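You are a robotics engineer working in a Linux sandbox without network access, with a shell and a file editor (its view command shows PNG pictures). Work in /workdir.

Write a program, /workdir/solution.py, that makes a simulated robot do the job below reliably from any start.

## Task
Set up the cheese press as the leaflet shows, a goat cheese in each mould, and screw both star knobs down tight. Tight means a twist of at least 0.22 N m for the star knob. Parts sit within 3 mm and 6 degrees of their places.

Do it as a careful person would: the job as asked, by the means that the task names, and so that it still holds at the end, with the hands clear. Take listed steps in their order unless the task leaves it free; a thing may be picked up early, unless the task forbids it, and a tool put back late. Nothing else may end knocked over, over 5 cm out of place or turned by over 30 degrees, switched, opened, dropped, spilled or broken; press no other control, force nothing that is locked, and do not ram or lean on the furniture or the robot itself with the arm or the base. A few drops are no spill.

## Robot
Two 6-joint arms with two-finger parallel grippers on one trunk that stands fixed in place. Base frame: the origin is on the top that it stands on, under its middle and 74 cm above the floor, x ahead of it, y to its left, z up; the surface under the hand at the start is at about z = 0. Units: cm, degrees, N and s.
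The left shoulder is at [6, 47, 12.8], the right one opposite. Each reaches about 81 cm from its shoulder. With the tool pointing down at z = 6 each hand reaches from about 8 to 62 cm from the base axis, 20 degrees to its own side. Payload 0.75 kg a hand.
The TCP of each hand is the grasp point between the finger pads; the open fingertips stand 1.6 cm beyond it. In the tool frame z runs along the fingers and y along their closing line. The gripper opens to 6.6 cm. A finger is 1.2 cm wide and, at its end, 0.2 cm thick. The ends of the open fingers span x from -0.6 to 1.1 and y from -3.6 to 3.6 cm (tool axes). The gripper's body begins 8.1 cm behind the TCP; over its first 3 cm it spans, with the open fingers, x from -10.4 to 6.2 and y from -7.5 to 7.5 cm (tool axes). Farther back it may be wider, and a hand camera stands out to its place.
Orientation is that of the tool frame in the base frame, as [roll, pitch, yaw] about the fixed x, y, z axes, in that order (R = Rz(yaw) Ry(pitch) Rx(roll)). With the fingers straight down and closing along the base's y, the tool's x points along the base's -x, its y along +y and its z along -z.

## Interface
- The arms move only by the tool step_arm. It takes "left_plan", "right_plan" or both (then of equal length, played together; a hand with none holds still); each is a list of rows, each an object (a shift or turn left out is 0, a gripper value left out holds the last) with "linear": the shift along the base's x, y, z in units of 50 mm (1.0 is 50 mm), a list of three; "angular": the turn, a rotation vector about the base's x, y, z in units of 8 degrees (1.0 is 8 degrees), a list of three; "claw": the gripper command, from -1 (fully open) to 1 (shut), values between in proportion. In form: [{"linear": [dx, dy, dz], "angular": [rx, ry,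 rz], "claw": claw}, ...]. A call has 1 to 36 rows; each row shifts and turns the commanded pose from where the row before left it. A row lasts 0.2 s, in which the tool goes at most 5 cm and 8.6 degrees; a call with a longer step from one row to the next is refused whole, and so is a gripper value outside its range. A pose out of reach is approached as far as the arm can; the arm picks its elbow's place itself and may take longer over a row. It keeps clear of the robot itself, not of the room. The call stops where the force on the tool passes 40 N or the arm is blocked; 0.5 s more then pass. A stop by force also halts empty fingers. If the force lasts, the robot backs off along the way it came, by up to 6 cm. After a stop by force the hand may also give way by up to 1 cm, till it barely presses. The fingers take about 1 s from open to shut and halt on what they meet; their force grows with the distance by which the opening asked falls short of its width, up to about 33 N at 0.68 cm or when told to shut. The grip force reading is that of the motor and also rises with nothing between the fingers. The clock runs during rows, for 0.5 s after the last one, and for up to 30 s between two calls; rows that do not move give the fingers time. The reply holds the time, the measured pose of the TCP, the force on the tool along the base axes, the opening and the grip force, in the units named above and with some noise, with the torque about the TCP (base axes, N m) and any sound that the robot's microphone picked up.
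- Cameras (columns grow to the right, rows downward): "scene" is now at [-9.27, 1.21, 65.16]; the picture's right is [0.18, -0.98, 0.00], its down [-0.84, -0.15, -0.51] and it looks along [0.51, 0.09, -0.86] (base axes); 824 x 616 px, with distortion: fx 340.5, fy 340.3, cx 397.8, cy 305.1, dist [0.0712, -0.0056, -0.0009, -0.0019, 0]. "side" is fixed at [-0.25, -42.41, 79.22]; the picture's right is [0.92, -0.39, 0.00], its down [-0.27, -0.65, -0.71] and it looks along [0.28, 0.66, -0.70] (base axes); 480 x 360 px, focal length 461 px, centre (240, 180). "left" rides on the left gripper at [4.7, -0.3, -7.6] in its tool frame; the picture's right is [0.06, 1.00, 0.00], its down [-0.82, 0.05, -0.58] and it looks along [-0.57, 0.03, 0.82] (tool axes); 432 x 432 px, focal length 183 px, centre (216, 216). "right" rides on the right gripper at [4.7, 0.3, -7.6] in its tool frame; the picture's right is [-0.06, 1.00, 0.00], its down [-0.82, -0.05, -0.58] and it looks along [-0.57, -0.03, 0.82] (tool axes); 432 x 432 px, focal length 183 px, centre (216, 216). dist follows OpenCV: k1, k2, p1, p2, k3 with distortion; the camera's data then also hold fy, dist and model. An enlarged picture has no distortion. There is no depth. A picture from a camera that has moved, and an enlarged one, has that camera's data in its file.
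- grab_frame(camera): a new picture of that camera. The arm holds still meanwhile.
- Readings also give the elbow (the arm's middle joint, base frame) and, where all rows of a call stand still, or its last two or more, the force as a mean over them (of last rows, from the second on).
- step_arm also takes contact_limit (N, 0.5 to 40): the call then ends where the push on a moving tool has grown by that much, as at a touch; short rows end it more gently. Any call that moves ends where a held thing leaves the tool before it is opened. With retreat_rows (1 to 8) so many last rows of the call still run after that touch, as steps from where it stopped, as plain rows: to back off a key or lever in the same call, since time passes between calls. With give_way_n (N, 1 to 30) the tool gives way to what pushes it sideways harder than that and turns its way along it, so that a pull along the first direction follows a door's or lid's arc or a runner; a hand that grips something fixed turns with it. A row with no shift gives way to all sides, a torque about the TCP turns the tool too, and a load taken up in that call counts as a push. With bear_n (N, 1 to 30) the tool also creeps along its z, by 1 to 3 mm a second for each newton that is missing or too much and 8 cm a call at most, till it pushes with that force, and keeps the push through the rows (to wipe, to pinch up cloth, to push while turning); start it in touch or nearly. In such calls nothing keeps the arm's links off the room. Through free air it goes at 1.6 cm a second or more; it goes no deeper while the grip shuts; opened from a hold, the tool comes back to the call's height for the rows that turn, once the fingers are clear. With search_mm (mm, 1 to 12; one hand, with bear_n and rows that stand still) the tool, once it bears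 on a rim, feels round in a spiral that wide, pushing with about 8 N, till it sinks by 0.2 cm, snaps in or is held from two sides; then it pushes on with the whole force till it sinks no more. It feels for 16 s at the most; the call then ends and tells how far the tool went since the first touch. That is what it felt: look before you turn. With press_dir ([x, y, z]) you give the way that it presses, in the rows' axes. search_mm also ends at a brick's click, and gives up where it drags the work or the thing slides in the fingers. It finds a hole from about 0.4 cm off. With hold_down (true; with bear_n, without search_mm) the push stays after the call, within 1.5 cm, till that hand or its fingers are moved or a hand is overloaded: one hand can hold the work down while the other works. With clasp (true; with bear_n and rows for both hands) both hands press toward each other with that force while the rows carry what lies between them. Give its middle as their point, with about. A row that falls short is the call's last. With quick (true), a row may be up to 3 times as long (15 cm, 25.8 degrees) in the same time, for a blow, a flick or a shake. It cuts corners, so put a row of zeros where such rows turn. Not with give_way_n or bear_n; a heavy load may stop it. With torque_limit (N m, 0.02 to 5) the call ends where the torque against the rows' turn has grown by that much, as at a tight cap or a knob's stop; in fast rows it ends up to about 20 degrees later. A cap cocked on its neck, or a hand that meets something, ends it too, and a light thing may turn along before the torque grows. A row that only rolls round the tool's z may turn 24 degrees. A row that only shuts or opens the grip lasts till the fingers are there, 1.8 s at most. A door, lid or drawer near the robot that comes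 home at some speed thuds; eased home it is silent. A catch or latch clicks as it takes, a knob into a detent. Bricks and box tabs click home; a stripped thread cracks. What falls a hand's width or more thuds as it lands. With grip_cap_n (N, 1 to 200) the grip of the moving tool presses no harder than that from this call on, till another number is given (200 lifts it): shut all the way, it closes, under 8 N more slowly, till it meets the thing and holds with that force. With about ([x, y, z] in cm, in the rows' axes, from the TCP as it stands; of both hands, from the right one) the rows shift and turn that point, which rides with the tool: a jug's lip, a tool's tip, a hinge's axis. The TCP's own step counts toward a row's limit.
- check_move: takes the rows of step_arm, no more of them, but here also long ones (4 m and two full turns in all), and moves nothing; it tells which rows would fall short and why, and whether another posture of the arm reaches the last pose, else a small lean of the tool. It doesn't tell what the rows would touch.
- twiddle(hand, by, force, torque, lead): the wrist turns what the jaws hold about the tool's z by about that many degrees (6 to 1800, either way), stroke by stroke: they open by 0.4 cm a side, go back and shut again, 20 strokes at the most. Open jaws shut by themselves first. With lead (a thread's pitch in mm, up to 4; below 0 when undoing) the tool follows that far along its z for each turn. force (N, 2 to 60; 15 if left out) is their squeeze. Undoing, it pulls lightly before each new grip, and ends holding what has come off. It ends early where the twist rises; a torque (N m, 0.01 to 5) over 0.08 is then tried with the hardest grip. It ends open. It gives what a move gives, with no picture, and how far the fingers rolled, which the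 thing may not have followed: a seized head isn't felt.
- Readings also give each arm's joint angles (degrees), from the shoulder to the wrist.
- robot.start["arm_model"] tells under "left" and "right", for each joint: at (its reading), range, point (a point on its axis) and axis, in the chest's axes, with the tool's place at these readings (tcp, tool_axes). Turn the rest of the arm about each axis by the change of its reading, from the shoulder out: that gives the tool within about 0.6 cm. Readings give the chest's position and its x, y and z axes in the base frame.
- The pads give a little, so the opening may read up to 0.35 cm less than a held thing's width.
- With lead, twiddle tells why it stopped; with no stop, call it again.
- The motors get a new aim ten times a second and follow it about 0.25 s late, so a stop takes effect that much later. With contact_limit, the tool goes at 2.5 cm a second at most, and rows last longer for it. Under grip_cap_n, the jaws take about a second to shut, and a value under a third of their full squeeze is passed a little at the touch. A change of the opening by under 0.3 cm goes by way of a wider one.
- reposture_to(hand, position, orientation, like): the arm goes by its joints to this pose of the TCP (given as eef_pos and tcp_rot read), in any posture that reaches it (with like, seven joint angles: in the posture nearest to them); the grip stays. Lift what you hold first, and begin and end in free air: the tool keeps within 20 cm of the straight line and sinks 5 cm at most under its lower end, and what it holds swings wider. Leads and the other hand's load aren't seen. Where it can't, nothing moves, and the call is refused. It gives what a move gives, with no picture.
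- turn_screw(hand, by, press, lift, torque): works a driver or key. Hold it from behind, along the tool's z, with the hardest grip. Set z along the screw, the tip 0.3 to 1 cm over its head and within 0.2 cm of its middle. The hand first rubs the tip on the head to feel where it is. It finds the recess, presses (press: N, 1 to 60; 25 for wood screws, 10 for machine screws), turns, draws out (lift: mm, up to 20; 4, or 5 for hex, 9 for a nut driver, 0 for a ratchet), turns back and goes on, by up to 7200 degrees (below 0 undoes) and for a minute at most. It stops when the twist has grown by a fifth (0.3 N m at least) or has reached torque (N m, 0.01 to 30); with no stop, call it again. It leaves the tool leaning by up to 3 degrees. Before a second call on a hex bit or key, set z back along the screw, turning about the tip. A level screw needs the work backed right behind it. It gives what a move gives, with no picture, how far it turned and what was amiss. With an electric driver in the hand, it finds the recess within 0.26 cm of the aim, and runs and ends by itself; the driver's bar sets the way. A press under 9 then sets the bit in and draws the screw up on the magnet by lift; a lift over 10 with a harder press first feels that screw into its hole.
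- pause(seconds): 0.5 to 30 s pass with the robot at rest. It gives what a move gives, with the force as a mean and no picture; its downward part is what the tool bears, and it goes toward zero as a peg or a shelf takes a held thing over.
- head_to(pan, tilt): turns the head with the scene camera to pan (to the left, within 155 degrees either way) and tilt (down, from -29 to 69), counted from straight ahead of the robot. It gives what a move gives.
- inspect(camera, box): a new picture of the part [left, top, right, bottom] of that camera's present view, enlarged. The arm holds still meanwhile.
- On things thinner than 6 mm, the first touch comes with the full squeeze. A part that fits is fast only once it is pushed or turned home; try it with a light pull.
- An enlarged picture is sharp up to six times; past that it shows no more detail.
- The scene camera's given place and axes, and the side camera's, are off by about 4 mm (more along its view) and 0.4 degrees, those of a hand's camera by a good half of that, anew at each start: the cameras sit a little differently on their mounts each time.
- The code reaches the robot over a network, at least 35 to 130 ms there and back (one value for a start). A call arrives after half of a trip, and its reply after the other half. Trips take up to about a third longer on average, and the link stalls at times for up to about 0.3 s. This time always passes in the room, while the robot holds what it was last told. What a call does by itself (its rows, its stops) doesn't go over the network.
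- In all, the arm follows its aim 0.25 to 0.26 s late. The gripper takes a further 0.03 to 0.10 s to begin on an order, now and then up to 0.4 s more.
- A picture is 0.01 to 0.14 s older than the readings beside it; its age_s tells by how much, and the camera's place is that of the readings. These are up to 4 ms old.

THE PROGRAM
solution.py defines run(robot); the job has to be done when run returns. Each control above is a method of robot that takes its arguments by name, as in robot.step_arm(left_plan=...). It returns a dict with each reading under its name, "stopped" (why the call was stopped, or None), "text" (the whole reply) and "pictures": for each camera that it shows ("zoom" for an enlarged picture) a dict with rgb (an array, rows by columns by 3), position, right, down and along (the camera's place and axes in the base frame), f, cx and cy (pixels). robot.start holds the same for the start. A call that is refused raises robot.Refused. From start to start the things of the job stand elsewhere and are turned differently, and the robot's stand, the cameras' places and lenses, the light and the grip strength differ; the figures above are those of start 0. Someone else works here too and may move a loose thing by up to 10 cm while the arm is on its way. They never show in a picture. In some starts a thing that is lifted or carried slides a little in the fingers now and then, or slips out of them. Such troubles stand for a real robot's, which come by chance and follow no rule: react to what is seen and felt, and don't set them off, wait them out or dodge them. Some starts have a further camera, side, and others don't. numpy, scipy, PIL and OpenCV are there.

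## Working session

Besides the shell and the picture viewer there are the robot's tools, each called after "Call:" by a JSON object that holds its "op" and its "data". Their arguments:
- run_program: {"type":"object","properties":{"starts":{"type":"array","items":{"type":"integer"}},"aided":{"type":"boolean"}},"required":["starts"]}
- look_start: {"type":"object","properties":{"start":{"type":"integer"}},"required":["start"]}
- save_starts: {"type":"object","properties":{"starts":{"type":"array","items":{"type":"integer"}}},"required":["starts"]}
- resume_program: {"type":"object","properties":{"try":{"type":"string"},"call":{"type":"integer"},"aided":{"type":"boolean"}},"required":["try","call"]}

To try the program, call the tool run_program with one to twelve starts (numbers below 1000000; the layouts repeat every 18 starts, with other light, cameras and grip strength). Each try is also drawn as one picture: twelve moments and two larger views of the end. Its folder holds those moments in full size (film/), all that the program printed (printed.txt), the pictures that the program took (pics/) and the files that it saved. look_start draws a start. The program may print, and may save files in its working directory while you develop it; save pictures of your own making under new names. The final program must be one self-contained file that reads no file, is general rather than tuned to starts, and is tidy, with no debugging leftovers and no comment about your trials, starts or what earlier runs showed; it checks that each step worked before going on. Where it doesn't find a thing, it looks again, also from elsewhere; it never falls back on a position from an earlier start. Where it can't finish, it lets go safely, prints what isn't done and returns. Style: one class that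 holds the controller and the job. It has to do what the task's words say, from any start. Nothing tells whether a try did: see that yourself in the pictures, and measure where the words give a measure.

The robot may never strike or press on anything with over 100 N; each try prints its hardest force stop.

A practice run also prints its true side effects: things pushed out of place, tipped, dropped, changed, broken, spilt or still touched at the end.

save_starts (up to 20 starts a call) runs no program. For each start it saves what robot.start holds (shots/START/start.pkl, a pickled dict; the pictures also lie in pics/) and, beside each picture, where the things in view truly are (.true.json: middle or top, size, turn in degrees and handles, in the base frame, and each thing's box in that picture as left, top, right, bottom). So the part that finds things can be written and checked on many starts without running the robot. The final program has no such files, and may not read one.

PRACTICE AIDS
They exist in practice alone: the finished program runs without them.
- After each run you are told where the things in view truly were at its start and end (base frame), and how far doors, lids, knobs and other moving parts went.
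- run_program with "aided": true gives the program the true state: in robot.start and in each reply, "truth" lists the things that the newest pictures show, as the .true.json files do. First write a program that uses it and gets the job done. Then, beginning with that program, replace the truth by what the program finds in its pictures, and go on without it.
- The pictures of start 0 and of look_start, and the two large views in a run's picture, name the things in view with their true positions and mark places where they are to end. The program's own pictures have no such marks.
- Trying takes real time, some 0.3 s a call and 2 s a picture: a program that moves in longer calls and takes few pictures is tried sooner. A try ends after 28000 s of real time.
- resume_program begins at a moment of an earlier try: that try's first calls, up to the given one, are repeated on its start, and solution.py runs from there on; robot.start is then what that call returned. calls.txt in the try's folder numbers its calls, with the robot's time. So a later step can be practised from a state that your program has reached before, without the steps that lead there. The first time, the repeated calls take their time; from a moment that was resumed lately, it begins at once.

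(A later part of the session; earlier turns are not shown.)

```bash
cd /workdir && sed -n 1,420p src/c_job.py
```

```text
# ---------------------------------------------------------------- the job

WANTED = dict(base=1, plate=1, bar=1, board=1, mould=3, cheese=3, follower=3, spring=2, knob=2, collar=4)
PARK = {'left': (30, 49, 28), 'right': (32, -40, 28)}
OVERVIEWS = {'left': [(28, 26, 25), (24, 36, 24), (34, 22, 24)], 'right': [(27, -10, 25), (22, -16, 25), (32, -16, 24)]}
HEAD_POSES = [(12, 56), (2, 61), (22, 51)]
MIDDLE_AIMS = [(30, 31, 3), (30, -3, 3)]
OUTER_AIMS = [(8, 20, 0), (8, -16, 0), (32, -30, 0), (50, 45, 0), (50, -15, 0)]
SEARCH_PLACES = [(32, -6, 4), (32, 12, 4), (22, 26, 4), (11, 10, 4), (14, -14, 4), (42, 28, 4), (30, 42, 4), (40, -18, 4)]
# Offsets along and across the press, and turns, with which a part is offered to its slot.
OFFERS = [(0, 0, 0), (0, 0, 0), (0, 0.12, 0), (0, -0.12, 0), (0.12, 0, 0), (-0.12, 0, 0), (0, 0, 0.4), (0, 0, -0.4),
          (0.15, 0.15, 0), (-0.15, -0.15, 0), (0.15, -0.15, 0), (-0.15, 0.15, 0)]
# Where a knob touches its rod, as a distance and a direction from the rod's middle: first on the rim, then ring by ring.
PROBES = [(0.45, 90), (0, 0), *((0.18, a) for a in (180, 120, 240, 0, 60, 300)), (0, 0), *((0.34, a) for a in range(0, 360, 33))]
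SWEEP, PITCH, TIGHT = 165, 0.125, 0.32
PATIENCE = 14


class Mishap(Exception):
    """A step didn't go as planned."""


def new_slot(kind, on, T, mouth=0.0, drop=0.1):
    """A place for a part, on another one or on the table. It is entered at the height mouth, and let go at drop."""
    return Record(kind=kind, on=on, T=T, mouth=mouth, drop=drop, part=None, turns=0.0, stops=0)


def new_slots():
    """The leaflet's steps in their order."""
    base = new_slot('base', None, pose())
    plate = new_slot('plate', base, pose((0, 0, 2.4)), 0.6)
    moulds = [new_slot('mould', plate, pose((k * POCKET_X, 0, 0.42)), 0.68) for k in (1, 0, -1)]
    slots = [base, plate] + moulds
    slots += [new_slot('cheese', mould, pose((0, 0, 0.4)), 5.2) for mould in moulds]
    slots += [new_slot('follower', mould, pose((0, 0, 4.2)), 1.4, 0.2) for mould in moulds]
    z = 11.0
    for kind, thickness in (('bar', 1.6), ('collar', 0.8), ('spring', 3.6), ('collar', 0.8)):
        slots += [new_slot(kind, base, pose((k * ROD_X, 0, z)), ROD_TOP - z) for k in ((0,) if kind == 'bar' else (1, -1))]
        z += thickness
    return slots + [new_slot('knob', base, pose((k * ROD_X, 0, ROD_TOP))) for k in (1, -1)]


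def seat_of(slot):
    return slot.on.part.T @ slot.T if slot.on else slot.T


def over_seat(slot, turn, z, offer=(0, 0, 0)):
    """The pose of a part that is turned against its seat and offered to it at a height."""
    return seat_of(slot) @ pose((*offer[:2], z), (0, 0, offer[2])) @ turn


def drop_for(slot, grip):
    """How far over its seat a part is let go: the fingertips stay clear of the seat, and of a mould's rim."""
    return max(slot.drop, 0.2 - fingertips(grip, slot.kind)[:, 2].min() + slot.mouth * (slot.kind == 'cheese'))


def rise_for(part, grip):
    """How far above its grip the hand is when the fingertips are just clear of the part."""
    points = part_points(part.kind)
    return put(part.T, points[np.abs(points[:, 0]) < 5])[:, 2].max() + 0.7 - fingertips(part.T @ grip, part.kind)[:, 2].min()


class CheesePress:
    """Moves the arms, keeps track of the parts and builds the press."""

    def __init__(self, robot):
        self.robot = robot
        self.arms = [new_arm(name, robot.start['arm_model'][name], robot.start['chest position']) for name in PARK]
        self.slots = new_slots()
        self.parts = []
        self.fixtures = [new_part('turret', pose((*arm.shoulder[:2], 0))) for arm in self.arms] + [new_part('trunk', pose())]
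        self.head = self.head_doubt = None
        self.failures = []
        self.note(robot.start)

    # ------------------------------------------------------------ what is where

    def standing(self):
        return [p for p in self.parts if p.state != 'held']

    def obstacles(self, but=()):
        return [p for p in self.standing() + self.fixtures if all(p is not other for other in but)]

    def press_parts(self):
        return [p for p in self.parts if p.state in ('anchor', 'set')]

    def missing(self):
        return {kind: n - sum(p.kind == kind for p in self.parts) for kind, n in WANTED.items()}

    def glimpsed(self, kind):
        """The stray parts of a kind that no hand has looked at closely."""
        return [p for p in self.parts if p.kind == kind and p.state == 'stray' and not p.checked]

    def forget(self, part):
        self.parts = [p for p in self.parts if p is not part]

    def open_slots(self):
        """The empty slots of the leaflet's present step."""
        for _, step in itertools.groupby(self.slots, lambda slot: slot.kind):
            empty = [slot for slot in step if not slot.part]
            if empty:
                return empty
        return []

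    def left_to_do(self):
        return ([f'a {slot.kind} is not in its place' for slot in self.slots if not slot.part]
                + ['a knob is not tight' for slot in self.slots[-2:] if slot.stops < 2])

    # ------------------------------------------------------------ moving

    def note(self, reply):
        """Takes over the readings of a reply."""
        for arm in self.arms:
            tool = pose(reply[arm.name + '_eef_pos'])
            tool[:3, :3] = Rotation.from_euler('xyz', reply[arm.name + '_tcp_rot'], degrees=True).as_matrix()
            rough = np.array(reply[arm.name + '_joint angles'])[JOINTS]
            fine = joints_for(arm, tool, rough, as_read=True)
            arm.q = rough if fine is None else fine
            arm.opening = reply[arm.name + '_opening']
            if arm.held and arm.opening < GRIPS[arm.held.kind][0] - 0.8:
                self.forget(arm.held)
                arm.held = None
            if arm.held:
                arm.held.T = true_pose(arm) @ inv(arm.grip)
        return reply

    def step(self, arm, rows, **options):
        """Plays rows; tells whether they ran to their end. Only a limit on the torque may stop them."""
        held = arm.held
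        stopped = self.note(self.robot.step_arm(**{arm.name + '_plan': rows}, **options))['stopped']
        if stopped:
            arm.lead = play_of(arm, arm.q)[1]
        if held and not arm.held:
            raise Mishap(f'the {held.kind} has slipped out of the fingers')
        if stopped and not ('torque_limit' in options and 'torque' in stopped):
            raise Mishap(f'the {arm.name} arm was stopped: {stopped}')
        return not stopped

    def play(self, arm, path):
        """Leads the arm through these joint readings; the commands allow for the joints' friction and sag.

        It gives by how much the joints stay behind beyond their friction.
        """
        half, sag = play_of(arm, arm.q)
        q, lead = arm.q, arm.lead
        last, rows = chain(arm, q + lead - sag)[0], []
        for target in path:
            half, sag = play_of(arm, target)
            q, lead = target, np.clip(np.clip(lead, -half, half) + (target - q) * half / 0.04, -half, half)
            aim = chain(arm, q + lead - sag)[0]
            way = gap(last, aim)
            n = int(max(norm(way[:3]) / 3.5, norm(way[3:]) / 8)) + 1
            rows += [{'linear': (way[:3] / 5 / n).tolist(), 'angular': (way[3:] / 8 / n).tolist()}] * n
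            last = aim
        q0, lead0 = arm.q, arm.lead  # DBG
        for k in range(0, len(rows), 36):
            self.step(arm, rows[k:k + 36])
        self.record(arm, q0, lead0, q, lead, len(rows), False)  # DBG
        lead = q + lead - arm.q
        arm.lead = np.clip(lead, -half, half)
        return lead - arm.lead

    def line(self, arm, goal):
        """The joint readings along the straight way to a pose, as far as the arm reaches."""
        start, path = true_pose(arm), [arm.q]
        way = gap(start, goal)
        n = int(max(norm(way[:3]) / 1.2, norm(way[3:]) / 6)) + 1
        for k in range(1, n + 1):
            q = joints_for(arm, moved(start, way * k / n), path[-1])
            if q is None:
                break
            path.append(q)
        return path[1:] or path

    def steer(self, arm, goal, within=0.15):
        """Goes straight to a pose, and corrects till the fingers, or what they hold, are that near their places."""
        points = np.array([(0, y * arm.opening / 2, TIP) for y in (-1, 1)])
        if arm.held:
            points = put(inv(arm.grip), rims(SHAPES[arm.held.kind][0]))
        for k in range(9):
            now = true_pose(arm)
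            miss = max(np.linalg.norm((put(goal, points) - put(now, points)) * (1, 1, 0.5), axis=1).max(),
                       0.07 * norm(gap(now, goal)[3:]))
            if miss < within * (1 + 0.15 * k) or k == 8:
                break
            self.play(arm, self.line(arm, goal))
        self.log('    steer', k, 'miss %.2f' % miss)  # DBG
        if miss > within + 0.4:
            raise Mishap(f'the {arm.name} hand does not get to its place')

    def lower(self, arm, goal, pace):
        """Lowers the hand in short steps to a pose, and eases off where something holds it up. It gives the height left."""
        left = true_pose(arm)[2, 3] - goal[2, 3]
        for z in np.linspace(left, 0, int(abs(left) / pace) + 2)[1:]:
            behind = 0
            for _ in range(2):
                behind += self.play(arm, self.line(arm, shifted(goal, (0, 0, z))))
                left = true_pose(arm)[2, 3] - goal[2, 3]
                self.log('      lower %.2f' % z, gap(shifted(goal, (0, 0, z)), true_pose(arm)), self.robot.last[arm.name + '_contact_force'])  # DBG
                if not 0.15 < left - z < 0.4:
                    break
            if left - z > 0.15:
                arm.lead += behind
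                self.play(arm, [arm.q])
                break
        return left

    def rise(self, arm, by):
        self.play(arm, self.line(arm, shifted(true_pose(arm), (0, 0, by))))

    def route(self, arm, start, end):
        """Joint readings that lead from start to end over all that lies between; None if the arm can't rise so far."""
        bulk = hand_points(arm.opening)
        if arm.held:
            bulk = np.vstack([bulk, put(inv(arm.grip), part_points(arm.held.kind))])
        postures = np.linspace(start, end, int((np.abs(end - start) / (3, 3, 3, 6, 6, 7)).max()) + 3)
        tools = [true_pose(arm, q) for q in postures]
        points = np.array([np.vstack([put(T, bulk), forearm(arm, q)]) for T, q in zip(tools, postures)])
        need = np.pad(lifts(points, self.obstacles(), 1.5), 1)
        heights = arch(np.max([need[:-2], need[1:-1], need[2:]], 0))
        up, down = (np.linspace(0, h, int(h / 1.5) + 2)[1:] if h else [] for h in heights[[0, -1]])
        stops = [(0, h) for h in up] + list(enumerate(heights)) + [(-1, heights[-1] - h) for h in [0, *down]]
        path = []
        for k, h in stops:
            path.append(joints_for(arm, shifted(tools[k], (0, 0, h)), postures[k]) if h else postures[k])
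            if path[-1] is None:
                return None
        return path

    def travel(self, arm, goal):
        """Takes the hand through free air to a pose."""
        end = posture_at(arm, goal)
        if end is None:
            raise Mishap(f'the {arm.name} arm is at the end of its reach')
        path = self.route(arm, arm.q, end)
        ends = [(true_pose(arm), arm.q), (goal, end)]
        for far, angle, (T, q) in itertools.product((7, 14), range(0, 360, 45), ends):
            if path:
                break
            via = joints_for(arm, shifted(T, put(pose(turn=(0, 0, angle)), (far, 0, 0))), q)
            legs = via is not None and (self.route(arm, arm.q, via), self.route(arm, via, end))
            path = legs and all(legs) and legs[0] + legs[1]
            self.log('    via', far, angle, bool(path))  # DBG
        if not path:
            raise Mishap(f'no way is free for the {arm.name} arm')
        self.play(arm, path)

    def park(self, arm):
        if norm(true_pose(arm)[:3, 3] - PARK[arm.name]) > 4:
            self.travel(arm, facing_down(PARK[arm.name], 0))

    def ready(self, arm):
        """Gets the other arm out of this one's way, and has this one learn its errors if it hasn't yet."""
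        for other in self.arms:
            if other is not arm:
                self.park(other)
        if not arm.calibrated:
            self.calibrate(arm)

    def set_gape(self, arm, opening):
        arm.shut = False
        self.step(arm, [{'claw': 1 - 2 * min(opening / OPEN, 1)}])

    def grab(self, arm, kind, force):
        """Shuts the fingers; tells whether they have met a thing as wide as this kind."""
        arm.shut = True
        self.step(arm, [{'claw': 1}] + [{}] * 3, grip_cap_n=force)
        self.log('  gripped', kind, arm.opening, self.robot.last[arm.name + '_finger_force'])  # DBG
        return -0.6 < arm.opening - GRIPS[kind][0] < 0.25

    # ------------------------------------------------------------ seeing with the head

    def picture(self, camera, middle, size):
        box = [round(float(m + side * s / 2)) for side in (-1, 1) for m, s in zip(middle, size)]
        return new_view(self.robot.inspect(camera=camera, box=box)['pictures']['zoom'])

    def head_views(self, aims, zoom=2.9):
        """Enlarged pictures around these places, without what the arms and the leaflet cover."""
        size = np.array(self.head.free.shape[::-1])
        half = size / zoom / 2
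        views = [self.picture('scene', np.clip(project(self.head, aim), half, size - half), 2 * half) for aim in aims]
        for view in views:
            view.T = self.head.T
            cover(view, clouds_of(self.fixtures))
            for arm in self.arms:
                mask_arm(view, arm)
        return views

    def find_press(self):
        """Finds the leaflet, the base and the parts, and corrects the pose of the head's camera by them."""
        for arm in self.arms:
            self.park(arm)
        for pan, tilt in HEAD_POSES:
            self.note(self.robot.head_to(pan=pan, tilt=tilt))
            self.head = new_view(self.robot.grab_frame(camera='scene')['pictures']['scene'])
            views = self.head_views(MIDDLE_AIMS)
            sheet = find_leaflet(views)
            leaflet = new_part('leaflet', upright(sheet.T, sheet.T[:3, 3]))
            for view in views if sheet.score > 0.5 else ():
                cover(view, clouds_of([leaflet]))
            parts = find_parts(views, WANTED, [], 0.45)
            base = next((p for p in parts if p.kind == 'base'), None)
            if base:
                break
        else:
            raise Mishap('the base is not to be seen')
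        foot = project(views[0], leaflet.T[:3, 3])
        for reaches in ((7, 5, 4), (3, 2)):
            fit(views, [(p, on_table(p.kind, 0.5)) for p in parts], parts, spread((0, 0, 0.6), (0.4, 0.4, 0)), reaches)
        self.head.T, self.head_doubt = views[0].T, spread(0.3, 0.25)
        leaflet.T[:3, 3] = on_level(views[0], foot, 0)
        if sheet.score <= 0.5:
            leaflet.T[0, 3] = max(put(p.T, part_points(p.kind))[:, 0].max() for p in parts) + 1.3
        base.T = pose(base.T[:3, 3], (0, 0, wrap(yaw_of(base.T) + 90, 180) - 90))
        base.state, self.slots[0].part, self.parts = 'anchor', base, parts
        self.fixtures.append(leaflet)
        self.log('leaflet', leaflet.T[:2, 3], round(sheet.score, 2))  # DBG
        self.track_press(self.press_views(ROD_TOP))
        self.survey()

    def press_views(self, top):
        """Close views of both ends of the press, up to this height."""
        return self.head_views(put(self.slots[0].part.T, [(k * 0.8 * ROD_X, 0, top / 2 + 1) for k in (-1, 1)]), 5)

    def track_press(self, views):
        """Follows the press, which may slide on the table, and refines the pose of the head's camera by it."""
        base, press = self.slots[0].part, self.press_parts()

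        def carry(motion):
            for part in press:
                part.T = motion @ part.T
        before, eye = base.T, self.head.T  # DBG
        motion, match = search(views, press, self.parts, (1.5, 1.5, 0, 0, 0, 6), base.T[:3, 3], 1500, 3)
        if match < 0.3:
            for found in find_parts(views, {'base': 1}, [], 0.45):
                turn = wrap(yaw_of(found.T) - yaw_of(base.T), 180)
                motion = pose(found.T[:3, 3], (0, 0, turn)) @ pose(-base.T[:3, 3])
        carry(motion)
        start = base.T
        doubt = fit(views, [(base, on_table('base', 0.2))], self.parts, self.head_doubt, (6, 4, 3, 2))[0]
        motion, base.T = base.T @ inv(start), start
        self.log('   press', gap(before, motion @ start), gap(eye, views[0].T), round(match, 2), round(base.score, 2))  # DBG
        if base.score < 0.3:
            raise Mishap('the base is not to be seen')
        carry(motion)
        self.head.T, self.head_doubt = views[0].T, doubt + spread(0.01, 0.01)
        self.draw(views, press)  # DBG

    def survey(self):
        """Takes stock with the head's camera: follows the press and the parts, and looks for those that are gone."""
        for arm in self.arms:
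            self.park(arm)
        views = self.head_views(MIDDLE_AIMS)
        self.track_press(views)
        for part in [p for p in self.parts if p.state in ('loose', 'stray')]:
            seen = new_part(part.kind, part.T)
            doubt = on_table(part.kind, 0.3) if part.state == 'loose' else spread(0.1, 1)
            fit(views, [(seen, doubt)], [seen if p is part else p for p in self.parts], reaches=(5, 4, 3, 2))
            if seen.shown > 15 and seen.score < (0.4 if part.kind == 'board' or part.checked else 0.55):
                self.log('   gone', part.kind, part.T[:3, 3], round(seen.score, 2))  # DBG
                self.forget(part)
            elif seen.shown > 15 and part.state == 'loose':
                part.T, part.score = seen.T, seen.score
        self.find_missing(views, GRIPS)
        self.log('survey', {k: n for k, n in self.missing().items() if n}, ' '.join('%s(%.1f,%.1f):%.2f' % (p.kind[:3] + '?' * (p.state == 'stray'), *p.T[:2, 3], p.score) for p in self.parts if p.state != 'set'))  # DBG
        self.draw(views, self.parts)  # DBG

    def find_missing(self, views, kinds, hints=()):
        """Adds the missing parts of these kinds that the views show, standing or lying in any way."""
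        self.parts += find_parts(views, {k: n for k, n in self.missing().items() if k in (*kinds, 'board')}, self.standing(), 0.72)
        for kind in kinds:
            seats = [shifted(seat_of(s), (0, 0, z)) for s in self.open_slots() if s.kind == kind for z in (0, s.mouth)]
            while self.missing()[kind]:
                part, merit = find_stray(views, kind, self.standing(), [*hints, *seats])
                self.log('   stray', kind, round(merit, 2), *([middle_of(part), part.T[:3, 2]] if part else []))  # DBG
                if merit < 0.68:
                    break
                self.parts.append(part)

    def look_from_head(self, arm):
        """Corrects the hand's pose by how the head's camera shows the long part that it holds over the press."""
        part = arm.held
        views = self.press_views(part.T[2, 3])
        self.track_press(views)
        arm.doubt[14:, 14:] += spread(0.12, 0.25)
        expected = expect(arm, inv(arm.grip))
        part.T = expected.T
        part.T = search(views, [part], self.parts, (0.9, 0.9, 0, 0, 0, 2), part.T[:3, 3], 1500, 2)[0] @ part.T
        off = np.r_[np.zeros(6), gap(expected.T, part.T)]
        doubt = fit(views, [(part, expected.doubt)], self.parts, reaches=(7, 5, 3, 2), off=off)[1]
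        self.log('   head', gap(expected.T, part.T), round(part.score, 2), round(part.shown))  # DBG
        self.draw(views, [part])  # DBG
        if part.score > 0.45:
            learn(arm, expected, part.T, doubt)
        part.T = true_pose(arm) @ inv(arm.grip)

    # ------------------------------------------------------------ seeing with a hand

    def hand_views(self, arm, aim=None):
        """The hand camera's whole picture and an enlarged part around the aim, with the tool's frame as their world."""
        views = [self.picture(arm.name, (216, 216), (432, 432))]
        if arm.mount is None:
            arm.mount = inv(chain(arm, arm.q)[0]) @ views[0].T
        views[0].T = arm.mount
        if aim is not None:
            middle = np.clip(project(views[0], put(inv(true_pose(arm)), aim)), 80, 352)
            views.append(self.picture(arm.name, middle, (160, 160)))
            views[1].T = arm.mount
        return views

    def calibrate(self, arm):
        """Learns from the open fingers where the camera sits, and from the parts below where the hand is."""
        self.set_gape(arm, OPEN)
        for place in OVERVIEWS[arm.name]:
            self.travel(arm, facing_down(place, -40 if arm.name == 'left' else 50))
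            view, = self.hand_views(arm)
            fingers, trials = new_part('fingers', pose(turn=(90, 0, 0))), []
            for step in itertools.product((-0.4, 0.4), (-0.3, 0.3), (-0.4, 0.4)):
```

```bash
cd /workdir && sed -n 420,730p src/c_job.py
```

```text
            for step in itertools.product((-0.4, 0.4), (-0.3, 0.3), (-0.4, 0.4)):
                view.T = shifted(arm.mount, step)
                view.T = inv(search([view], [fingers], [], (0.45, 0.35, 0.45, 0, 0, 0), np.zeros(3), leads=2)[0]) @ view.T
                fit([view], [(fingers, FIXED)], camera=spread(0.2, 0))
                trials.append((fingers.score, view.T))
            score, mount = max(trials, key=lambda trial: trial[0])
            self.log('mount', arm.name, gap(arm.mount, mount), round(score, 2))  # DBG
            if score > 0.7:
                arm.mount = mount
                self.look(arm)
            if arm.calibrated:
                return
        raise Mishap(f'the {arm.name} camera does not show the fingers and the parts clearly')

    def look_in_hand(self, arm, aim=None):
        """Corrects the held part's place in the fingers. It gives the views, without what the hand and the part cover."""
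        views = self.hand_views(arm, aim)
        for view in views:
            mask_hand(view, arm.opening)
        if not arm.held:
            return views
        best = None
        for reach in (None, (0.7, 0, 1.2, 0, 8, 0), (1.4, 0, 1.6, 0, 30, 0)):
            part = new_part(arm.held.kind, inv(arm.grip))
            if reach:
                part.T = search(views[:1], [part], [part], reach, np.array([PAD_X, 0, 1]), 2000, 4)[0] @ part.T
            fit(views, [(part, spread((0.2, 0.05, 0.2), (0.7, 3, 0.5)))], [part])
            if not best or part.score > best.score + 0.08:
                best = part
            if reach and best.score > 0.6:
                break
        self.log('    in hand', gap(inv(arm.grip), best.T), round(best.score, 2), round(best.shown))  # DBG
        self.draw(views, [best])  # DBG
        if best.score > 0.5:
            arm.grip = inv(best.T)
            arm.held.T = true_pose(arm) @ best.T
        if best.score < 0.6:
            self.step(arm, [{}] * 3)
        for view in views:
            cover(view, clouds_of([new_part(best.kind, inv(arm.grip))]))
        return views

    def place_camera(self, view, expected, marks, wide):
        """Fits the view's camera to the parts that it shows; gives the share of the outlines found, and the pose."""
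        view.T, others = expected.T, self.standing()
        reach = (0, 0, 0, 8, 8, 8) if wide else (0.9, 0.9, 0.6, 0, 0, 0)
        view.T = inv(search([view], marks, others, reach, view.T[:3, 3], 4000 if wide else 800, 3)[0]) @ view.T
        fit([view], [(p, FIXED) for p in marks], others, expected.doubt, (7, 5, 4, 3)[not wide:], gap(expected.T, view.T))
        return share_found(marks), view.T

    def look(self, arm, focus=None, aim=None):
        """Looks with the hand's camera: corrects the hand's pose, the held part's and those of the parts near by."""
        views = self.look_in_hand(arm, aim)
        expected, others = expect(arm, arm.mount), self.standing()
        view, marks = views[0], []
        view.T = expected.T
        for part in others:
            part.score = part.shown = 0.0
            near = norm(part.T[:3, 3] - view.T[:3, 3]) < 22 + 12 * np.abs(SHAPES[part.kind][0].rim).max()
            if part is not focus and part.state != 'stray' and near and len(outline(view, part, others).P) > 5:
                marks.append(part)
        firm = marks + [focus] * bool(focus and focus.state != 'stray')
        trials = [self.place_camera(view, expected, firm, not arm.calibrated)]
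        if trials[0][0] < 0.45 and len(firm) > 2:
            trials.append(self.place_camera(view, expected, firm, arm.calibrated))
        camera = max(trials, key=lambda trial: trial[0])[1]
        for view in views:
            view.T = camera
        before = [(p, p.T) for p in marks + [focus] * bool(focus)]
        doubts = [(p, on_table(p.kind, {'loose': 0.12, 'set': 0.03, 'anchor': 0}[p.state])) for p in marks]
        if focus and focus.state == 'stray':
            fit_freely(views, focus, others, 0.5)
            doubts.append((focus, spread(0.2, 2)))
        elif focus:
            settle_on(views[:1], focus, others, 1.0 if focus.state == 'loose' else 0.2, 4)
            doubts.append((focus, on_table(focus.kind, 0.3)))
        doubt = fit(views, doubts, others, expected.doubt, (4, 3, 2), gap(expected.T, camera))[0]
        trusted = share_found(firm) > (0.3 if arm.calibrated else 0.5) or bool(focus and focus.score > 0.7)
        self.log('   look' if trusted else '   NOLOOK', arm.name, gap(expected.T @ inv(arm.mount), views[0].T @ inv(arm.mount)), [round(t[0], 2) for t in trials], *[gap(T, p.T) for p, T in before if p is focus], ' '.join('%s%s:%.2f' % ('*' * (p is focus), p.kind[:3], p.score) for p, _ in before[::-1] if p.shown > 10))  # DBG
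        self.draw(views, [p for p, _ in before])  # DBG
        for part, T in before:
            if not trusted or part.score < 0.45 or (part is not focus and norm((T - camera)[:2, 3]) > 16):
                part.T = T
        if trusted:
            learn(arm, expected, views[0].T, doubt)
            arm.calibrated = True
        if arm.held:
            arm.held.T = true_pose(arm) @ inv(arm.grip)
        return views

    def hover(self, place):
        """Takes the hand that has the easiest way there over a place, and gives its arm; None if neither gets there."""
        ways = []
        for arm, turn, lean in itertools.product(self.arms, range(-90, 91, 30), (0, 20, 35)):
            x, y, _ = place - arm.shoulder
            tool = facing_down(place, np.degrees(np.arctan2(y, x)) + turn) @ pose(turn=(0, -lean, 0)) @ pose((0, 0, -7))
            rise = lifts(put(tool, hand_points(OPEN))[None], self.obstacles(), 1.5)[0]
            tool = shifted(tool, (0, 0, rise))
            ways.append((strain(arm, tool, 2) + rise / 3 + (lean / 20) ** 2, arm, tool))
        for cost, arm, tool in sorted(ways, key=lambda way: way[0]):
            if cost < 99 and posture_at(arm, tool) is not None:
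                self.ready(arm)
                self.set_gape(arm, OPEN)
                self.travel(arm, tool)
                return arm
        return None

    def examine(self, arm, part):
        """Tells from a close look whether a stray part sits in an open slot, stands on the table or lies otherwise."""
        views = self.look(arm, part, put(part.T, (0, 0, 0.7 * height(part.kind))))
        if part.kind in REVERSIBLE and part.T[2, 2] < 0:
            part.T = overturned(part)
        others = [p for p in self.standing() if p is not part]
        marks = [(p, FIXED) for p in others if p.shown and p.score > 0.5]
        ground = new_part(part.kind, upright(part.T, part.T[:3, 3]))
        stand(ground, others)
        places = [(slot, seat_of(slot)) for slot in self.open_slots() if slot.kind == part.kind and part.kind != 'knob']
        for slot, seat in places + [(None, ground.T)]:
            if norm((part.T - seat)[:3, 3] * (1, 1, 0.6)) > 1.5 or tilt_of(part.T) > 30:
                continue
            trials = [new_part(part.kind, T) for T in (seat, upright(part.T, (*part.T[:2, 3], seat[2, 3])))]
            for trial in trials:
                fit([Record(**vars(view)) for view in views], [(trial, on_table(part.kind, 0.15))] + marks,
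                    others + [trial], spread(0.2, 0.3), (5, 4, 3, 2))
            trial = max(trials, key=lambda p: p.score)
            share = 0.7 if not slot else 0.5 if slot.mouth > 0.7 else 0.85
            self.log('  examine', part.kind, bool(slot), 'free %.2f dz %.2f tilt %.1f' % (part.score, part.T[2, 3] - seat[2, 3], tilt_of(part.T)), 'seated %.2f' % trial.score, (trial.T - seat)[:2, 3])  # DBG
            if trial.score > share * max(part.score, 0.6) and norm((trial.T - seat)[:2, 3]) < 0.6:
                part.T, part.state = trial.T, 'set' if slot else 'loose'
                if slot:
                    slot.part = part
                return
        if part.score < 0.45:
            self.forget(part)
            raise Mishap(f'the {part.kind} is not where it was expected')
        part.checked = True

    def seek_at(self, kind, place, hint=None):
        """Looks from above a place, with a hand, for missing parts of a kind; the hint is what the head saw there."""
        arm = self.hover(place)
        self.forget(hint)
        if arm:
            views = self.look(arm)
            cover(views[0], clouds_of(self.fixtures))
            self.find_missing(views, [kind], [hint.T] if hint else [])

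    def seek(self, kind):
        """Looks for a part that is missing or was only glimpsed: where that was, in the open slots, and all around."""
        for hint in self.glimpsed(kind):
            self.seek_at(kind, middle_of(hint), hint)
        for slot in self.open_slots():
            if self.missing()[kind]:
                self.seek_at(kind, put(seat_of(slot), (0, 0, height(kind))))
        if self.missing()[kind]:
            for arm in self.arms:
                self.park(arm)
            self.find_missing(self.head_views(OUTER_AIMS), [kind])
        for place in np.array(SEARCH_PLACES, float):
            if self.missing()[kind]:
                self.seek_at(kind, place)
        for part in self.glimpsed(kind):
            arm = self.hover(middle_of(part))
            if arm:
                self.examine(arm, part)
        if self.missing()[kind] or self.glimpsed(kind):
            raise Mishap(f'a {kind} is not to be found')

    # ------------------------------------------------------------ choosing a way

    def stance(self, arm, kind, T, grip, rises, but):
        """The cost and the pose of the best way to face a part at T with this grip; the hand must also reach above it.

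        With no kind, T is a spot that the shut fingers touch.
        """
        level = 0 if kind in SYMMETRY else np.degrees(np.arctan2(T[2, 1], T[2, 0]))
        facings = [T @ pose(turn=(0, 0, level + a)) for a in range(0, 360, SYMMETRY.get(kind, 15))]
        facings = [F for F in facings if tilt_of(F @ grip) > 130 and abs((F @ grip)[2, 1]) < 0.45]
        tools = [F @ grip for F in facings]
        costs = np.array([strain(arm, tool, rises[-1]) + (max(148 - tilt_of(tool), 0) / 9) ** 2 for tool in tools])
        near = [p for p in self.obstacles(but) if beside(p, T[:3, 3])[0].min() < 24]
        if (costs < 99).any():
            hand = hand_points(gape_for(kind) if kind else 0)
            points = np.array([put(tool, hand) for tool in tools]) + (0, 0, rises[0])
            room = clearances(points, near)
            costs += (np.maximum(2 - room, 0) ** 2).sum(0) + 99 * (room.min(0) < 0.28) + 99 * (points[..., 2].min(1) < 0)
            for failed in self.failures:
                costs += [3 * (norm(gap(failed, tool) / (3, 3, 3, 6, 6, 6)) < 1) for tool in tools]
        for k in np.argsort(costs):
            if costs[k] < 99:
                postures = [posture_at(arm, shifted(tools[k], (0, 0, z))) for z in rises]
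                if all(q is not None for q in postures) and not lifts(forearm(arm, postures[0])[None], near, 0.3)[0]:
                    return costs[k], facings[k]
        return np.inf, T

    def stance_at(self, arm, slot, grip):
        """The cost and the pose of the best way to set a part that is held with this grip into the slot."""
        seat, kind = seat_of(slot), slot.kind
        tip = np.eye(4) if slot.on else tipped(kind, grip)
        but = [p for p in self.parts if p.kind == kind and p.state == 'stray' and not arm.held]
        but += [slot.on.part] if slot.on and kind == 'cheese' else []
        cost, facing = self.stance(arm, kind, seat, tip @ grip, (drop_for(slot, grip), slot.mouth + 3.5), but)
        if slot.on and kind == 'knob':
            return np.inf if askew(grip) else cost, pose(seat[:3, 3], (0, 0, straight_yaw(arm, seat[:3, 3]) + 0.8 * SWEEP))
        return cost, facing @ tip

    def choose(self, parts, slot):
        """The easiest way to bring one of the parts to the slot."""
        best = Record(cost=np.inf)
        poses = [(p, p.T) for p in parts] + [(p, overturned(p)) for p in parts if p.kind in REVERSIBLE and tilt_of(p.T) > 60]
        grips = grips_for(slot.kind, not slot.on, any(tilt_of(p.T) > 15 for p in parts))
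        for arm, (cost, grip) in itertools.product(self.arms, grips):
            if cost < best.cost:
                cost += self.stance_at(arm, slot, grip)[0]
            for part, T in poses:
                if cost < best.cost:
                    more, facing = self.stance(arm, part.kind, T, grip, (0, height(part.kind) / 2 + 4), [part])
                    if cost + more < best.cost:
                        best = Record(cost=cost + more, arm=arm, slot=slot, part=part, facing=facing, grip=grip)
        return best

    def free_spots(self, kind, arms, near):
        """Slots on the bare table: first those with much room, in easy reach of these arms and near a place."""
        length, width = SHAPES[kind][0].half or (0, SHAPES[kind][0].r)
        turns = [pose(turn=(0, 0, yaw)) for yaw in range(0, 180, 30 if length else 180)]
        spine = np.outer(np.linspace(-length, length, int(length) + 1), (1, 0, 0))
        places = TABLE[::6, ::6].reshape(-1, 3)
        points = places[:, None, None] + np.array([put(T, spine) for T in turns])
        room = np.min([beside(p, points)[0].min((0, 3)) for p in self.obstacles()], 0) - width
        far = np.max([np.linalg.norm((places - arm.shoulder)[:, :2], axis=1) for arm in arms], 0)
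        remote = 0.3 * np.maximum(far - 53, 0) + np.maximum(15 - np.linalg.norm(places, axis=1), 0)
        remote += 0.04 * np.linalg.norm((places - near)[:, :2], axis=1)
        costs = np.maximum(5 - room, 0) + 99 * (room < 1.2) + remote[:, None]
        for _ in range(10):
            k, turn = np.unravel_index(costs.argmin(), costs.shape)
            if costs[k, turn] < 99:
                yield new_slot(kind, None, shifted(turns[turn], places[k]), 0, 0.03)
            costs[np.linalg.norm(places - places[k], axis=1) < 4] = 99

    def plan(self, slot):
        """The next move toward filling a slot: straight there, or to a free spot from where the way is easier."""
        for state in ('stray', 'loose'):
            parts = [p for p in self.parts if p.kind == slot.kind and p.state == state]
            if parts:
                break
        best = self.choose(parts, slot)
        handicap = 2 if state == 'loose' and slot.kind not in LONG else 8
        for spot in self.free_spots(slot.kind, self.arms, parts[0].T[:3, 3]) if best.cost > handicap + 3 else ():
            way = self.choose(parts, spot)
            if way.cost + handicap < best.cost:
                way.cost = max(way.cost, self.choose([new_part(slot.kind, spot.T)], slot).cost) + handicap
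                best = min(best, way, key=lambda way: way.cost)
            if best.cost < handicap + 3:
                break
        best.cost < np.inf and self.log('plan', slot.kind, state, best.arm.name, 'cost %.1f' % best.cost, best.facing[:2, 3], 'yaw %.0f' % yaw_of(best.facing), best.grip[:3, 2], '' if best.slot.on else best.slot.T[:2, 3])  # DBG
        return best

    def way_out(self, part):
        """The arm, its pose on a long part's middle and the shift that slide the part to where it has more room."""
        spot, others = pose(put(part.T, (0, 0, FACES[part.kind]))), self.obstacles([part])
        touches = [(lean / 15, pose(turn=(0, 180 - lean, 0)) @ pose((-PAD_X, 0, -TIP))) for lean in (0, 15, 30)]
        ways = []
        for arm, (cost, touch) in itertools.product(self.arms, touches):
            more, facing = self.stance(arm, None, spot, touch, (0, 5), [part])
            ways.append((cost ** 2 + more, arm, facing @ touch))
        cost, arm, tool = min(ways, key=lambda way: way[0])
        steps = np.array([[put(pose(turn=(0, 0, angle)), (far, 0, 0))] for far in (0, 1.5, 3, 4.5, 6) for angle in range(0, 360, 30)])
        costs = 0.2 * np.linalg.norm(steps[:, 0], axis=1)
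        for share, weight in ((0.3, 0.5), (0.65, 0.5), (1, 2)):
            room = clearances(put(part.T, part_points(part.kind)) + share * steps, others)
            costs += weight * (np.maximum(2.5 - room, 0) ** 2).sum(0)
            costs += 99 * (clearances(put(tool, hand_points(0)) + share * steps, others).min(0) < 0.28)
        step = steps[costs.argmin(), 0]
        if cost == np.inf or lowest(part) > BASE_TOP + 1 or not step.any():
            raise Mishap(f'the {part.kind} can be neither gripped nor slid free')
        self.log('way out', part.kind, arm.name, 'cost %.1f' % cost, spot[:3, 3], step, tool[:3, 2])  # DBG
        return arm, tool, step

    # ------------------------------------------------------------ handling

    def pick(self, arm, part, grip):
        kind, rise, expected = part.kind, rise_for(part, grip), middle_of(part)
        self.failures.append(part.T @ grip)
        self.travel(arm, shifted(part.T @ grip, (0, 0, rise + 3)))
        self.set_gape(arm, gape_for(kind))
        for z, aim in ((rise + 3, None), (rise, expected)):
            self.steer(arm, shifted(part.T @ grip, (0, 0, z)), 0.7 if aim is None else 0.2)
            self.look(arm, part, aim)
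            if part.score < (0.7 if kind in LONG and part.state == 'loose' else 0.5) or norm(middle_of(part) - expected) > 0.9:
                part.state, part.checked = 'stray', False
                self.failures.pop()
                raise Mishap(f'the {kind} is not where it was')
        part.T = shifted(part.T, (0, 0, max(-lowest(part), 0)))
        self.steer(arm, shifted(part.T @ grip, (0, 0, rise)), 0.08)
        if self.lower(arm, part.T @ grip, 0.6) > 0.3:
            raise Mishap(f'the fingers did not get down beside the {kind}')
        self.steer(arm, part.T @ grip, 0.1)
        off = put(inv(part.T @ grip), true_pose(arm)[:3, 3])
        if not self.grab(arm, kind, SQUEEZE[kind]):
            raise Mishap(f'the fingers did not close on the {kind}')
        self.failures.pop()
        arm.held, arm.grip, part.state = part, grip @ pose(off * (1, 0, 1)), 'held'
        self.rise(arm, 2.5)
        self.look_in_hand(arm, middle_of(part))

    def sink(self, arm, goal, pace):
        """Lowers the held part to a pose. It gives the height that its foot has left, also where it gave in the fingers."""
        self.lower(arm, goal @ arm.grip, pace)
        self.look_in_hand(arm, middle_of(arm.held))
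        solid = SHAPES[arm.held.kind][0]
        foot = np.c_[solid.rim * (1, bool(solid.r)), np.zeros(len(solid.rim))]
        return (put(arm.held.T, foot) - put(goal, foot))[:, 2].max()
```

```bash
cd /workdir && sed -n 730,1012p src/c_job.py
```

```text
        return (put(arm.held.T, foot) - put(goal, foot))[:, 2].max()

    def line_up(self, arm, slot, turn, grip):
        """Looks at a slot from just above it; at a rod from a little aside, so that the held part doesn't hide its top."""
        kind, on_rod = slot.kind, slot.on and slot.kind in ON_ROD
        place = over_seat(slot, turn, slot.mouth + 2) @ pose((2, 0, 0)) if on_rod else over_seat(slot, turn, slot.mouth + 3.3)
        self.steer(arm, place @ arm.grip, 0.4 if on_rod else 0.2 if kind in LONG else 0.12)
        self.look(arm, aim=None if kind in LONG else put(seat_of(slot), (0, 0, slot.mouth + (0 if on_rod else 1.5))))
        if not slot.on:
            return
        if norm(gap(grip, arm.grip)[3:]) > 7 or (kind == 'knob' and askew(arm.grip)):
            raise Mishap(f'the {kind} has turned in the fingers')
        if kind in LONG:
            self.look_from_head(arm)
            self.steer(arm, over_seat(slot, turn, slot.mouth + 0.7) @ arm.grip, 0.15)
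            self.look_from_head(arm)
        elif share_found(self.press_parts()) < 0.35:
            raise Mishap('the press is not where it was')
        elif on_rod:
            self.steer(arm, over_seat(slot, turn, slot.mouth + 1.4) @ arm.grip, 0.3)

    def put_down(self, arm, slot):
        """Brings the held part over the slot and lowers it in; a knob stays over its rod.

        A part that is held up at the mouth is lined up anew. Further in, as at the end of a rod's thread, it only hops.
        """
        kind, grip, level = slot.kind, arm.grip, slot.mouth
        cost, facing = self.stance_at(arm, slot, grip)
        if cost == np.inf:
            raise Mishap(f'there is no room to set the {kind} down')
        turn = inv(seat_of(slot)) @ facing
        self.travel(arm, over_seat(slot, turn, slot.mouth + 3.5) @ arm.grip)
        self.look(arm)
        for offer in OFFERS:
            if level == slot.mouth:
                self.line_up(arm, slot, turn, grip)
            if slot.on and kind == 'knob':
                return
            self.steer(arm, over_seat(slot, turn, level + 0.35, offer) @ arm.grip, 0.05 if level == slot.mouth else 0.08)
            z, pace, left = level + 1.6, 0.25, 0
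            while left <= 0.33 and z > drop_for(slot, arm.grip) + 0.15:
                z = max(z - 2.4, drop_for(slot, arm.grip))
                left, pace = self.sink(arm, over_seat(slot, turn, z, offer), pace), 0.6
                self.log('  sunk' if left <= 0.33 else '  BLOCKED', kind, offer, 'z %.1f left %.2f' % (z, left))  # DBG
            level = z + left
            if left <= 0.33 or not slot.on or level < min(slot.mouth - 0.5, drop_for(slot, arm.grip) + 0.9):
                return
            if level > slot.mouth - 0.5:
                self.rise(arm, 1.5 + left)
                level = slot.mouth
        raise Mishap(f'the {kind} did not go into its place')

    def release(self, arm, slot):
        """Lets go of the held part in a slot, and checks that it sits there."""
        part, seat = arm.held, seat_of(slot)
        arm.held, part.state, part.checked = None, 'stray', False
        self.set_gape(arm, gape_for(part.kind))
        part.T = upright(part.T, (*part.T[:2, 3], seat[2, 3]))
        top = seat[2, 3] + max(height(part.kind), slot.mouth)
        self.rise(arm, top + 2.8 - fingertips(true_pose(arm), part.kind)[:, 2].min())
        self.examine(arm, part)
        if part.state == 'stray':
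            raise Mishap(f'the {part.kind} does not sit in its place')

    def lay_aside(self, arm):
        """Sets the held part on a free spot of the table."""
        spots = self.free_spots(arm.held.kind, [arm], arm.held.T[:3, 3])
        ways = [(*self.stance_at(arm, spot, arm.grip), spot) for spot in spots]
        if not ways:
            raise Mishap(f'there is no room to set the {arm.held.kind} down')
        _, (_, facing, spot) = min(enumerate(ways), key=lambda pair: pair[1][0] + 0.3 * pair[0])
        self.log('lay aside', spot.kind, spot.T[:2, 3], ['%.1f' % way[0] for way in ways])  # DBG
        try:
            self.put_down(arm, spot)
        except Mishap:
            self.failures.append(facing @ arm.grip)
            raise
        self.release(arm, spot)

    def slide_free(self, part):
        """Presses the shut fingertips on a long part that is hemmed in, and draws it away from its neighbours."""
        arm, tool, step = self.way_out(part)
        self.ready(arm)
        self.set_gape(arm, 0)
        self.travel(arm, shifted(tool, (0, 0, 5)))
        before = middle_of(part)
        self.look(arm, part)
        if part.score > 0.5:
            self.steer(arm, shifted(tool, middle_of(part) - before + (0, 0, 0.5)), 0.2)
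            self.step(arm, [{}] * 6 + [{'linear': (step / 5 / 14).tolist()}] * 14, bear_n=4)
            self.log('  slid', true_pose(arm)[:3, 3] - tool[:3, 3], self.robot.last[arm.name + '_contact_force'])  # DBG
            self.rise(arm, 5)
        self.forget(part)
        self.survey()

    def fill(self, slot):
        """Does the next move toward filling the slot."""
        if self.glimpsed(slot.kind) or self.missing()[slot.kind]:
            self.seek(slot.kind)
            return
        if slot.kind in ON_ROD:
            self.track_press(self.press_views(ROD_TOP))
        way = self.plan(slot)
        if way.cost == np.inf:
            parts = [p for p in self.parts if p.kind == slot.kind and p.state != 'set']
            for part in parts:
                part.checked = False
            if slot.kind not in LONG:
                raise Mishap(f'no {slot.kind} can be brought to its place')
            self.slide_free(parts[0])
            return
        self.ready(way.arm)
        way.part.T = way.facing
        self.pick(way.arm, way.part, way.grip)
        self.trouble(way)  # DBG
        self.put_down(way.arm, way.slot)
        if way.slot.on and slot.kind == 'knob':
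            self.start_thread(way.arm, slot)
            return
        self.release(way.arm, way.slot)
        if way.slot.on and slot.kind == 'bar':
            self.survey()

    # ------------------------------------------------------------ the knobs

    def roll(self, arm, end, pace=23, **options):
        """Rolls the wrist alone toward the end of its clockwise (1) or anticlockwise (-1) sweep; tells whether it went freely."""
        axis = chain(arm, arm.q + arm.lead - play_of(arm, arm.q)[1])[1][5]
        by = -np.sign(axis[2]) * end * SWEEP - arm.q[5]
        n = int(abs(by) / pace) + 1
        before = true_pose(arm)  # DBG
        free = self.step(arm, [{'angular': (axis * by / n / 8).tolist()}] * min(n, 36), **options)
        self.log('    roll', arm.name, 'by %.0f to %.1f' % (by, arm.q[5]), (true_pose(arm) - before)[:3, 3], true_pose(arm)[:3, 2], self.robot.last[arm.name + '_contact_force'], self.robot.last[arm.name + '_torque'], arm.opening)  # DBG
        return free

    def knob_grip(self, arm, knob):
        """The hand's pose on the knob that is nearest to its present one."""
        facing = yaw_of(true_pose(arm) @ inv(grip_of('knob', 0)))
        return pose(knob.T[:3, 3], (0, 0, facing + wrap(yaw_of(knob.T) - facing, 60))) @ grip_of('knob', 0)

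    def screw(self, arm, slot, knob, pace):
        """Turns the knob in the fingers by one sweep of the wrist, or till it is tight; tells whether it went freely."""
        start, yaw = arm.q[5], yaw_of(knob.T)
        free = self.roll(arm, 1, pace, torque_limit=TIGHT)
        angle = abs(arm.q[5] - start)
        slot.turns += angle / 360
        slot.T[2, 3] = ROD_TOP - min(slot.turns, 7) * PITCH
        knob.T = pose((*knob.T[:2, 3], slot.T[2, 3]), (0, 0, yaw - angle))
        return free

    def take_knob(self, arm, slot):
        """Grips a knob on its rod."""
        self.steer(arm, self.knob_grip(arm, slot.part), 0.1)
        if not self.grab(arm, 'knob', 33):
            if arm.opening < 2:
                self.forget(slot.part)
                slot.part, slot.turns, slot.stops, slot.T[2, 3] = None, 0.0, 0, ROD_TOP
            raise Mishap('the fingers did not close on the knob')

    def wind_back(self, arm, knob):
        """Opens the fingers around a knob, rolls back for the next sweep and looks where the knob is."""
        self.set_gape(arm, gape_for('knob'))
        self.roll(arm, -0.8)
        self.look(arm, knob, middle_of(knob))

    def find_thread(self, arm, slot):
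        """Touches the rod with the held knob at place after place, till it sinks in and stays down as it is turned."""
        knob, heights, rim = arm.held, [], ROD_TOP + 0.2
        facing = upright(knob.T, (*seat_of(slot)[:2, 3], 0))
        for far, angle in PROBES:
            goal = shifted(facing, put(pose(turn=(0, 0, yaw_of(facing) + angle)), (far, 0, rim))) @ arm.grip
            self.steer(arm, shifted(goal, (0, 0, 0.4)), 0.05)
            self.lower(arm, shifted(goal, (0, 0, -0.7)), 0.2)
            heights.append(knob.T[2, 3])
            self.log('  probe', arm.name, far, angle, put(inv(facing), knob.T[:3, 3]) - (0, 0, ROD_TOP), 'rim %.2f' % (rim - ROD_TOP))  # DBG
            if len(heights) > 1 and heights[-1] < rim - 0.17:
                free = self.roll(arm, 1, 12, torque_limit=TIGHT)
                self.look_in_hand(arm, middle_of(knob))
                self.log('  turned', free, 'depth %.2f' % (rim - knob.T[2, 3]))  # DBG
                if free and knob.T[2, 3] < rim - 0.2:
                    return
                self.roll(arm, -1)
            rim = np.median(heights[-3:])
            self.rise(arm, rim + 0.4 - knob.T[2, 3])
        raise Mishap('the knob does not take the thread')

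    def start_thread(self, arm, slot):
        """Screws the held knob on till the thread holds it."""
        knob = arm.held
        self.find_thread(arm, slot)
        knob.T = upright(knob.T, seat_of(slot)[:3, 3] - (0, 0, PITCH))
        arm.held, knob.state, slot.part, slot.turns = None, 'set', knob, 1.8 * SWEEP / 360
        self.wind_back(arm, knob)
        self.take_knob(arm, slot)
        self.screw(arm, slot, knob, 23)
        self.wind_back(arm, knob)
        self.rise(arm, 3)

    def tighten(self):
        """Screws both knobs down by turns. Each hand holds its knob while the other turns, so the press stays put."""
        pairs = list(zip(self.arms, sorted(self.slots[-2:], key=lambda slot: -seat_of(slot)[1, 3])))
        for arm, slot in pairs:
            knob = slot.part
            facing = pose(knob.T[:3, 3], (0, 0, straight_yaw(arm, knob.T[:3, 3]) + 0.8 * SWEEP))
            self.travel(arm, shifted(facing @ grip_of('knob', 0), (0, 0, 3)))
            self.wind_back(arm, knob)
            self.steer(arm, shifted(self.knob_grip(arm, knob), (0, 0, 2)), 0.1)
        while any(slot.stops < 2 for _, slot in pairs):
            self.checkpoint('tighten')  # DBG
            for arm, slot in pairs:
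                self.take_knob(arm, slot)
            for arm, slot in pairs:
                if slot.stops < 2:
                    free = self.screw(arm, slot, slot.part, 3 if slot.stops else 12 if slot.turns > 4.7 else 23)
                    slot.stops = 0 if free or slot.turns < 5 else slot.stops + 1
                    self.log('  knob', arm.name, 'turns %.2f' % slot.turns, slot.stops)  # DBG
                    if slot.turns > 12 or not (free or slot.stops):
                        raise Mishap('a knob does not come tight')
            for arm, _ in pairs:
                self.set_gape(arm, gape_for('knob'))
            for arm, slot in pairs:
                if any(slot.stops < 2 for _, slot in pairs):
                    self.wind_back(arm, slot.part)

    # ------------------------------------------------------------ the whole

    def get_clear(self):
        """Lets go of what is gripped but not carried, and lifts the hands straight off their work."""
        self.note(self.robot.pause(seconds=2))
        for arm in self.arms:
            if arm.shut and not arm.held:
                self.set_gape(arm, arm.opening + 1.4)
        for arm in self.arms:
            if norm(true_pose(arm)[:3, 3] - PARK[arm.name]) > 4:
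                self.rise(arm, np.clip(ROD_TOP + 5 - true_pose(arm)[2, 3], 3, 7))

    def advance(self, troubled):
        """Does the next piece of the job; after a mishap, it first empties the hands and takes stock."""
        if troubled:
            self.withdraw()
        if not self.parts:
            self.find_press()
        elif troubled:
            self.survey()
        self.checkpoint((self.open_slots() or [Record(kind='tighten')])[0].kind)  # DBG
        if self.open_slots():
            self.fill(self.open_slots()[0])
        else:
            self.tighten()

    def withdraw(self):
        """Sets down what a hand still holds, and takes both hands clear."""
        self.get_clear()
        for arm in self.arms:
            if arm.held:
                self.lay_aside(arm)
        for arm in self.arms:
            self.park(arm)

    def attempt(self, action, *arguments):
        """Tells whether an action went through without a mishap."""
        try:
            action(*arguments)
        except (Mishap, self.robot.Refused) as mishap:
            self.log('MISHAP', mishap)  # DBG
            print(f'Trouble: {mishap}.')
            return False
        return True

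    def work(self):
        fewest, idle, fine = np.inf, 0, True
        while self.left_to_do() and idle < PATIENCE:
            fine = self.attempt(self.advance, not fine)
            idle = 0 if len(self.left_to_do()) < fewest else idle + 1
            fewest = min(fewest, len(self.left_to_do()))
        if not any(self.attempt(self.withdraw) for _ in range(3)):
            print('Not done: the hands are not clear.')
        for item in self.left_to_do():
            print(f'Not done: {item}.')


def run(robot):
    CheesePress(robot).work()
```

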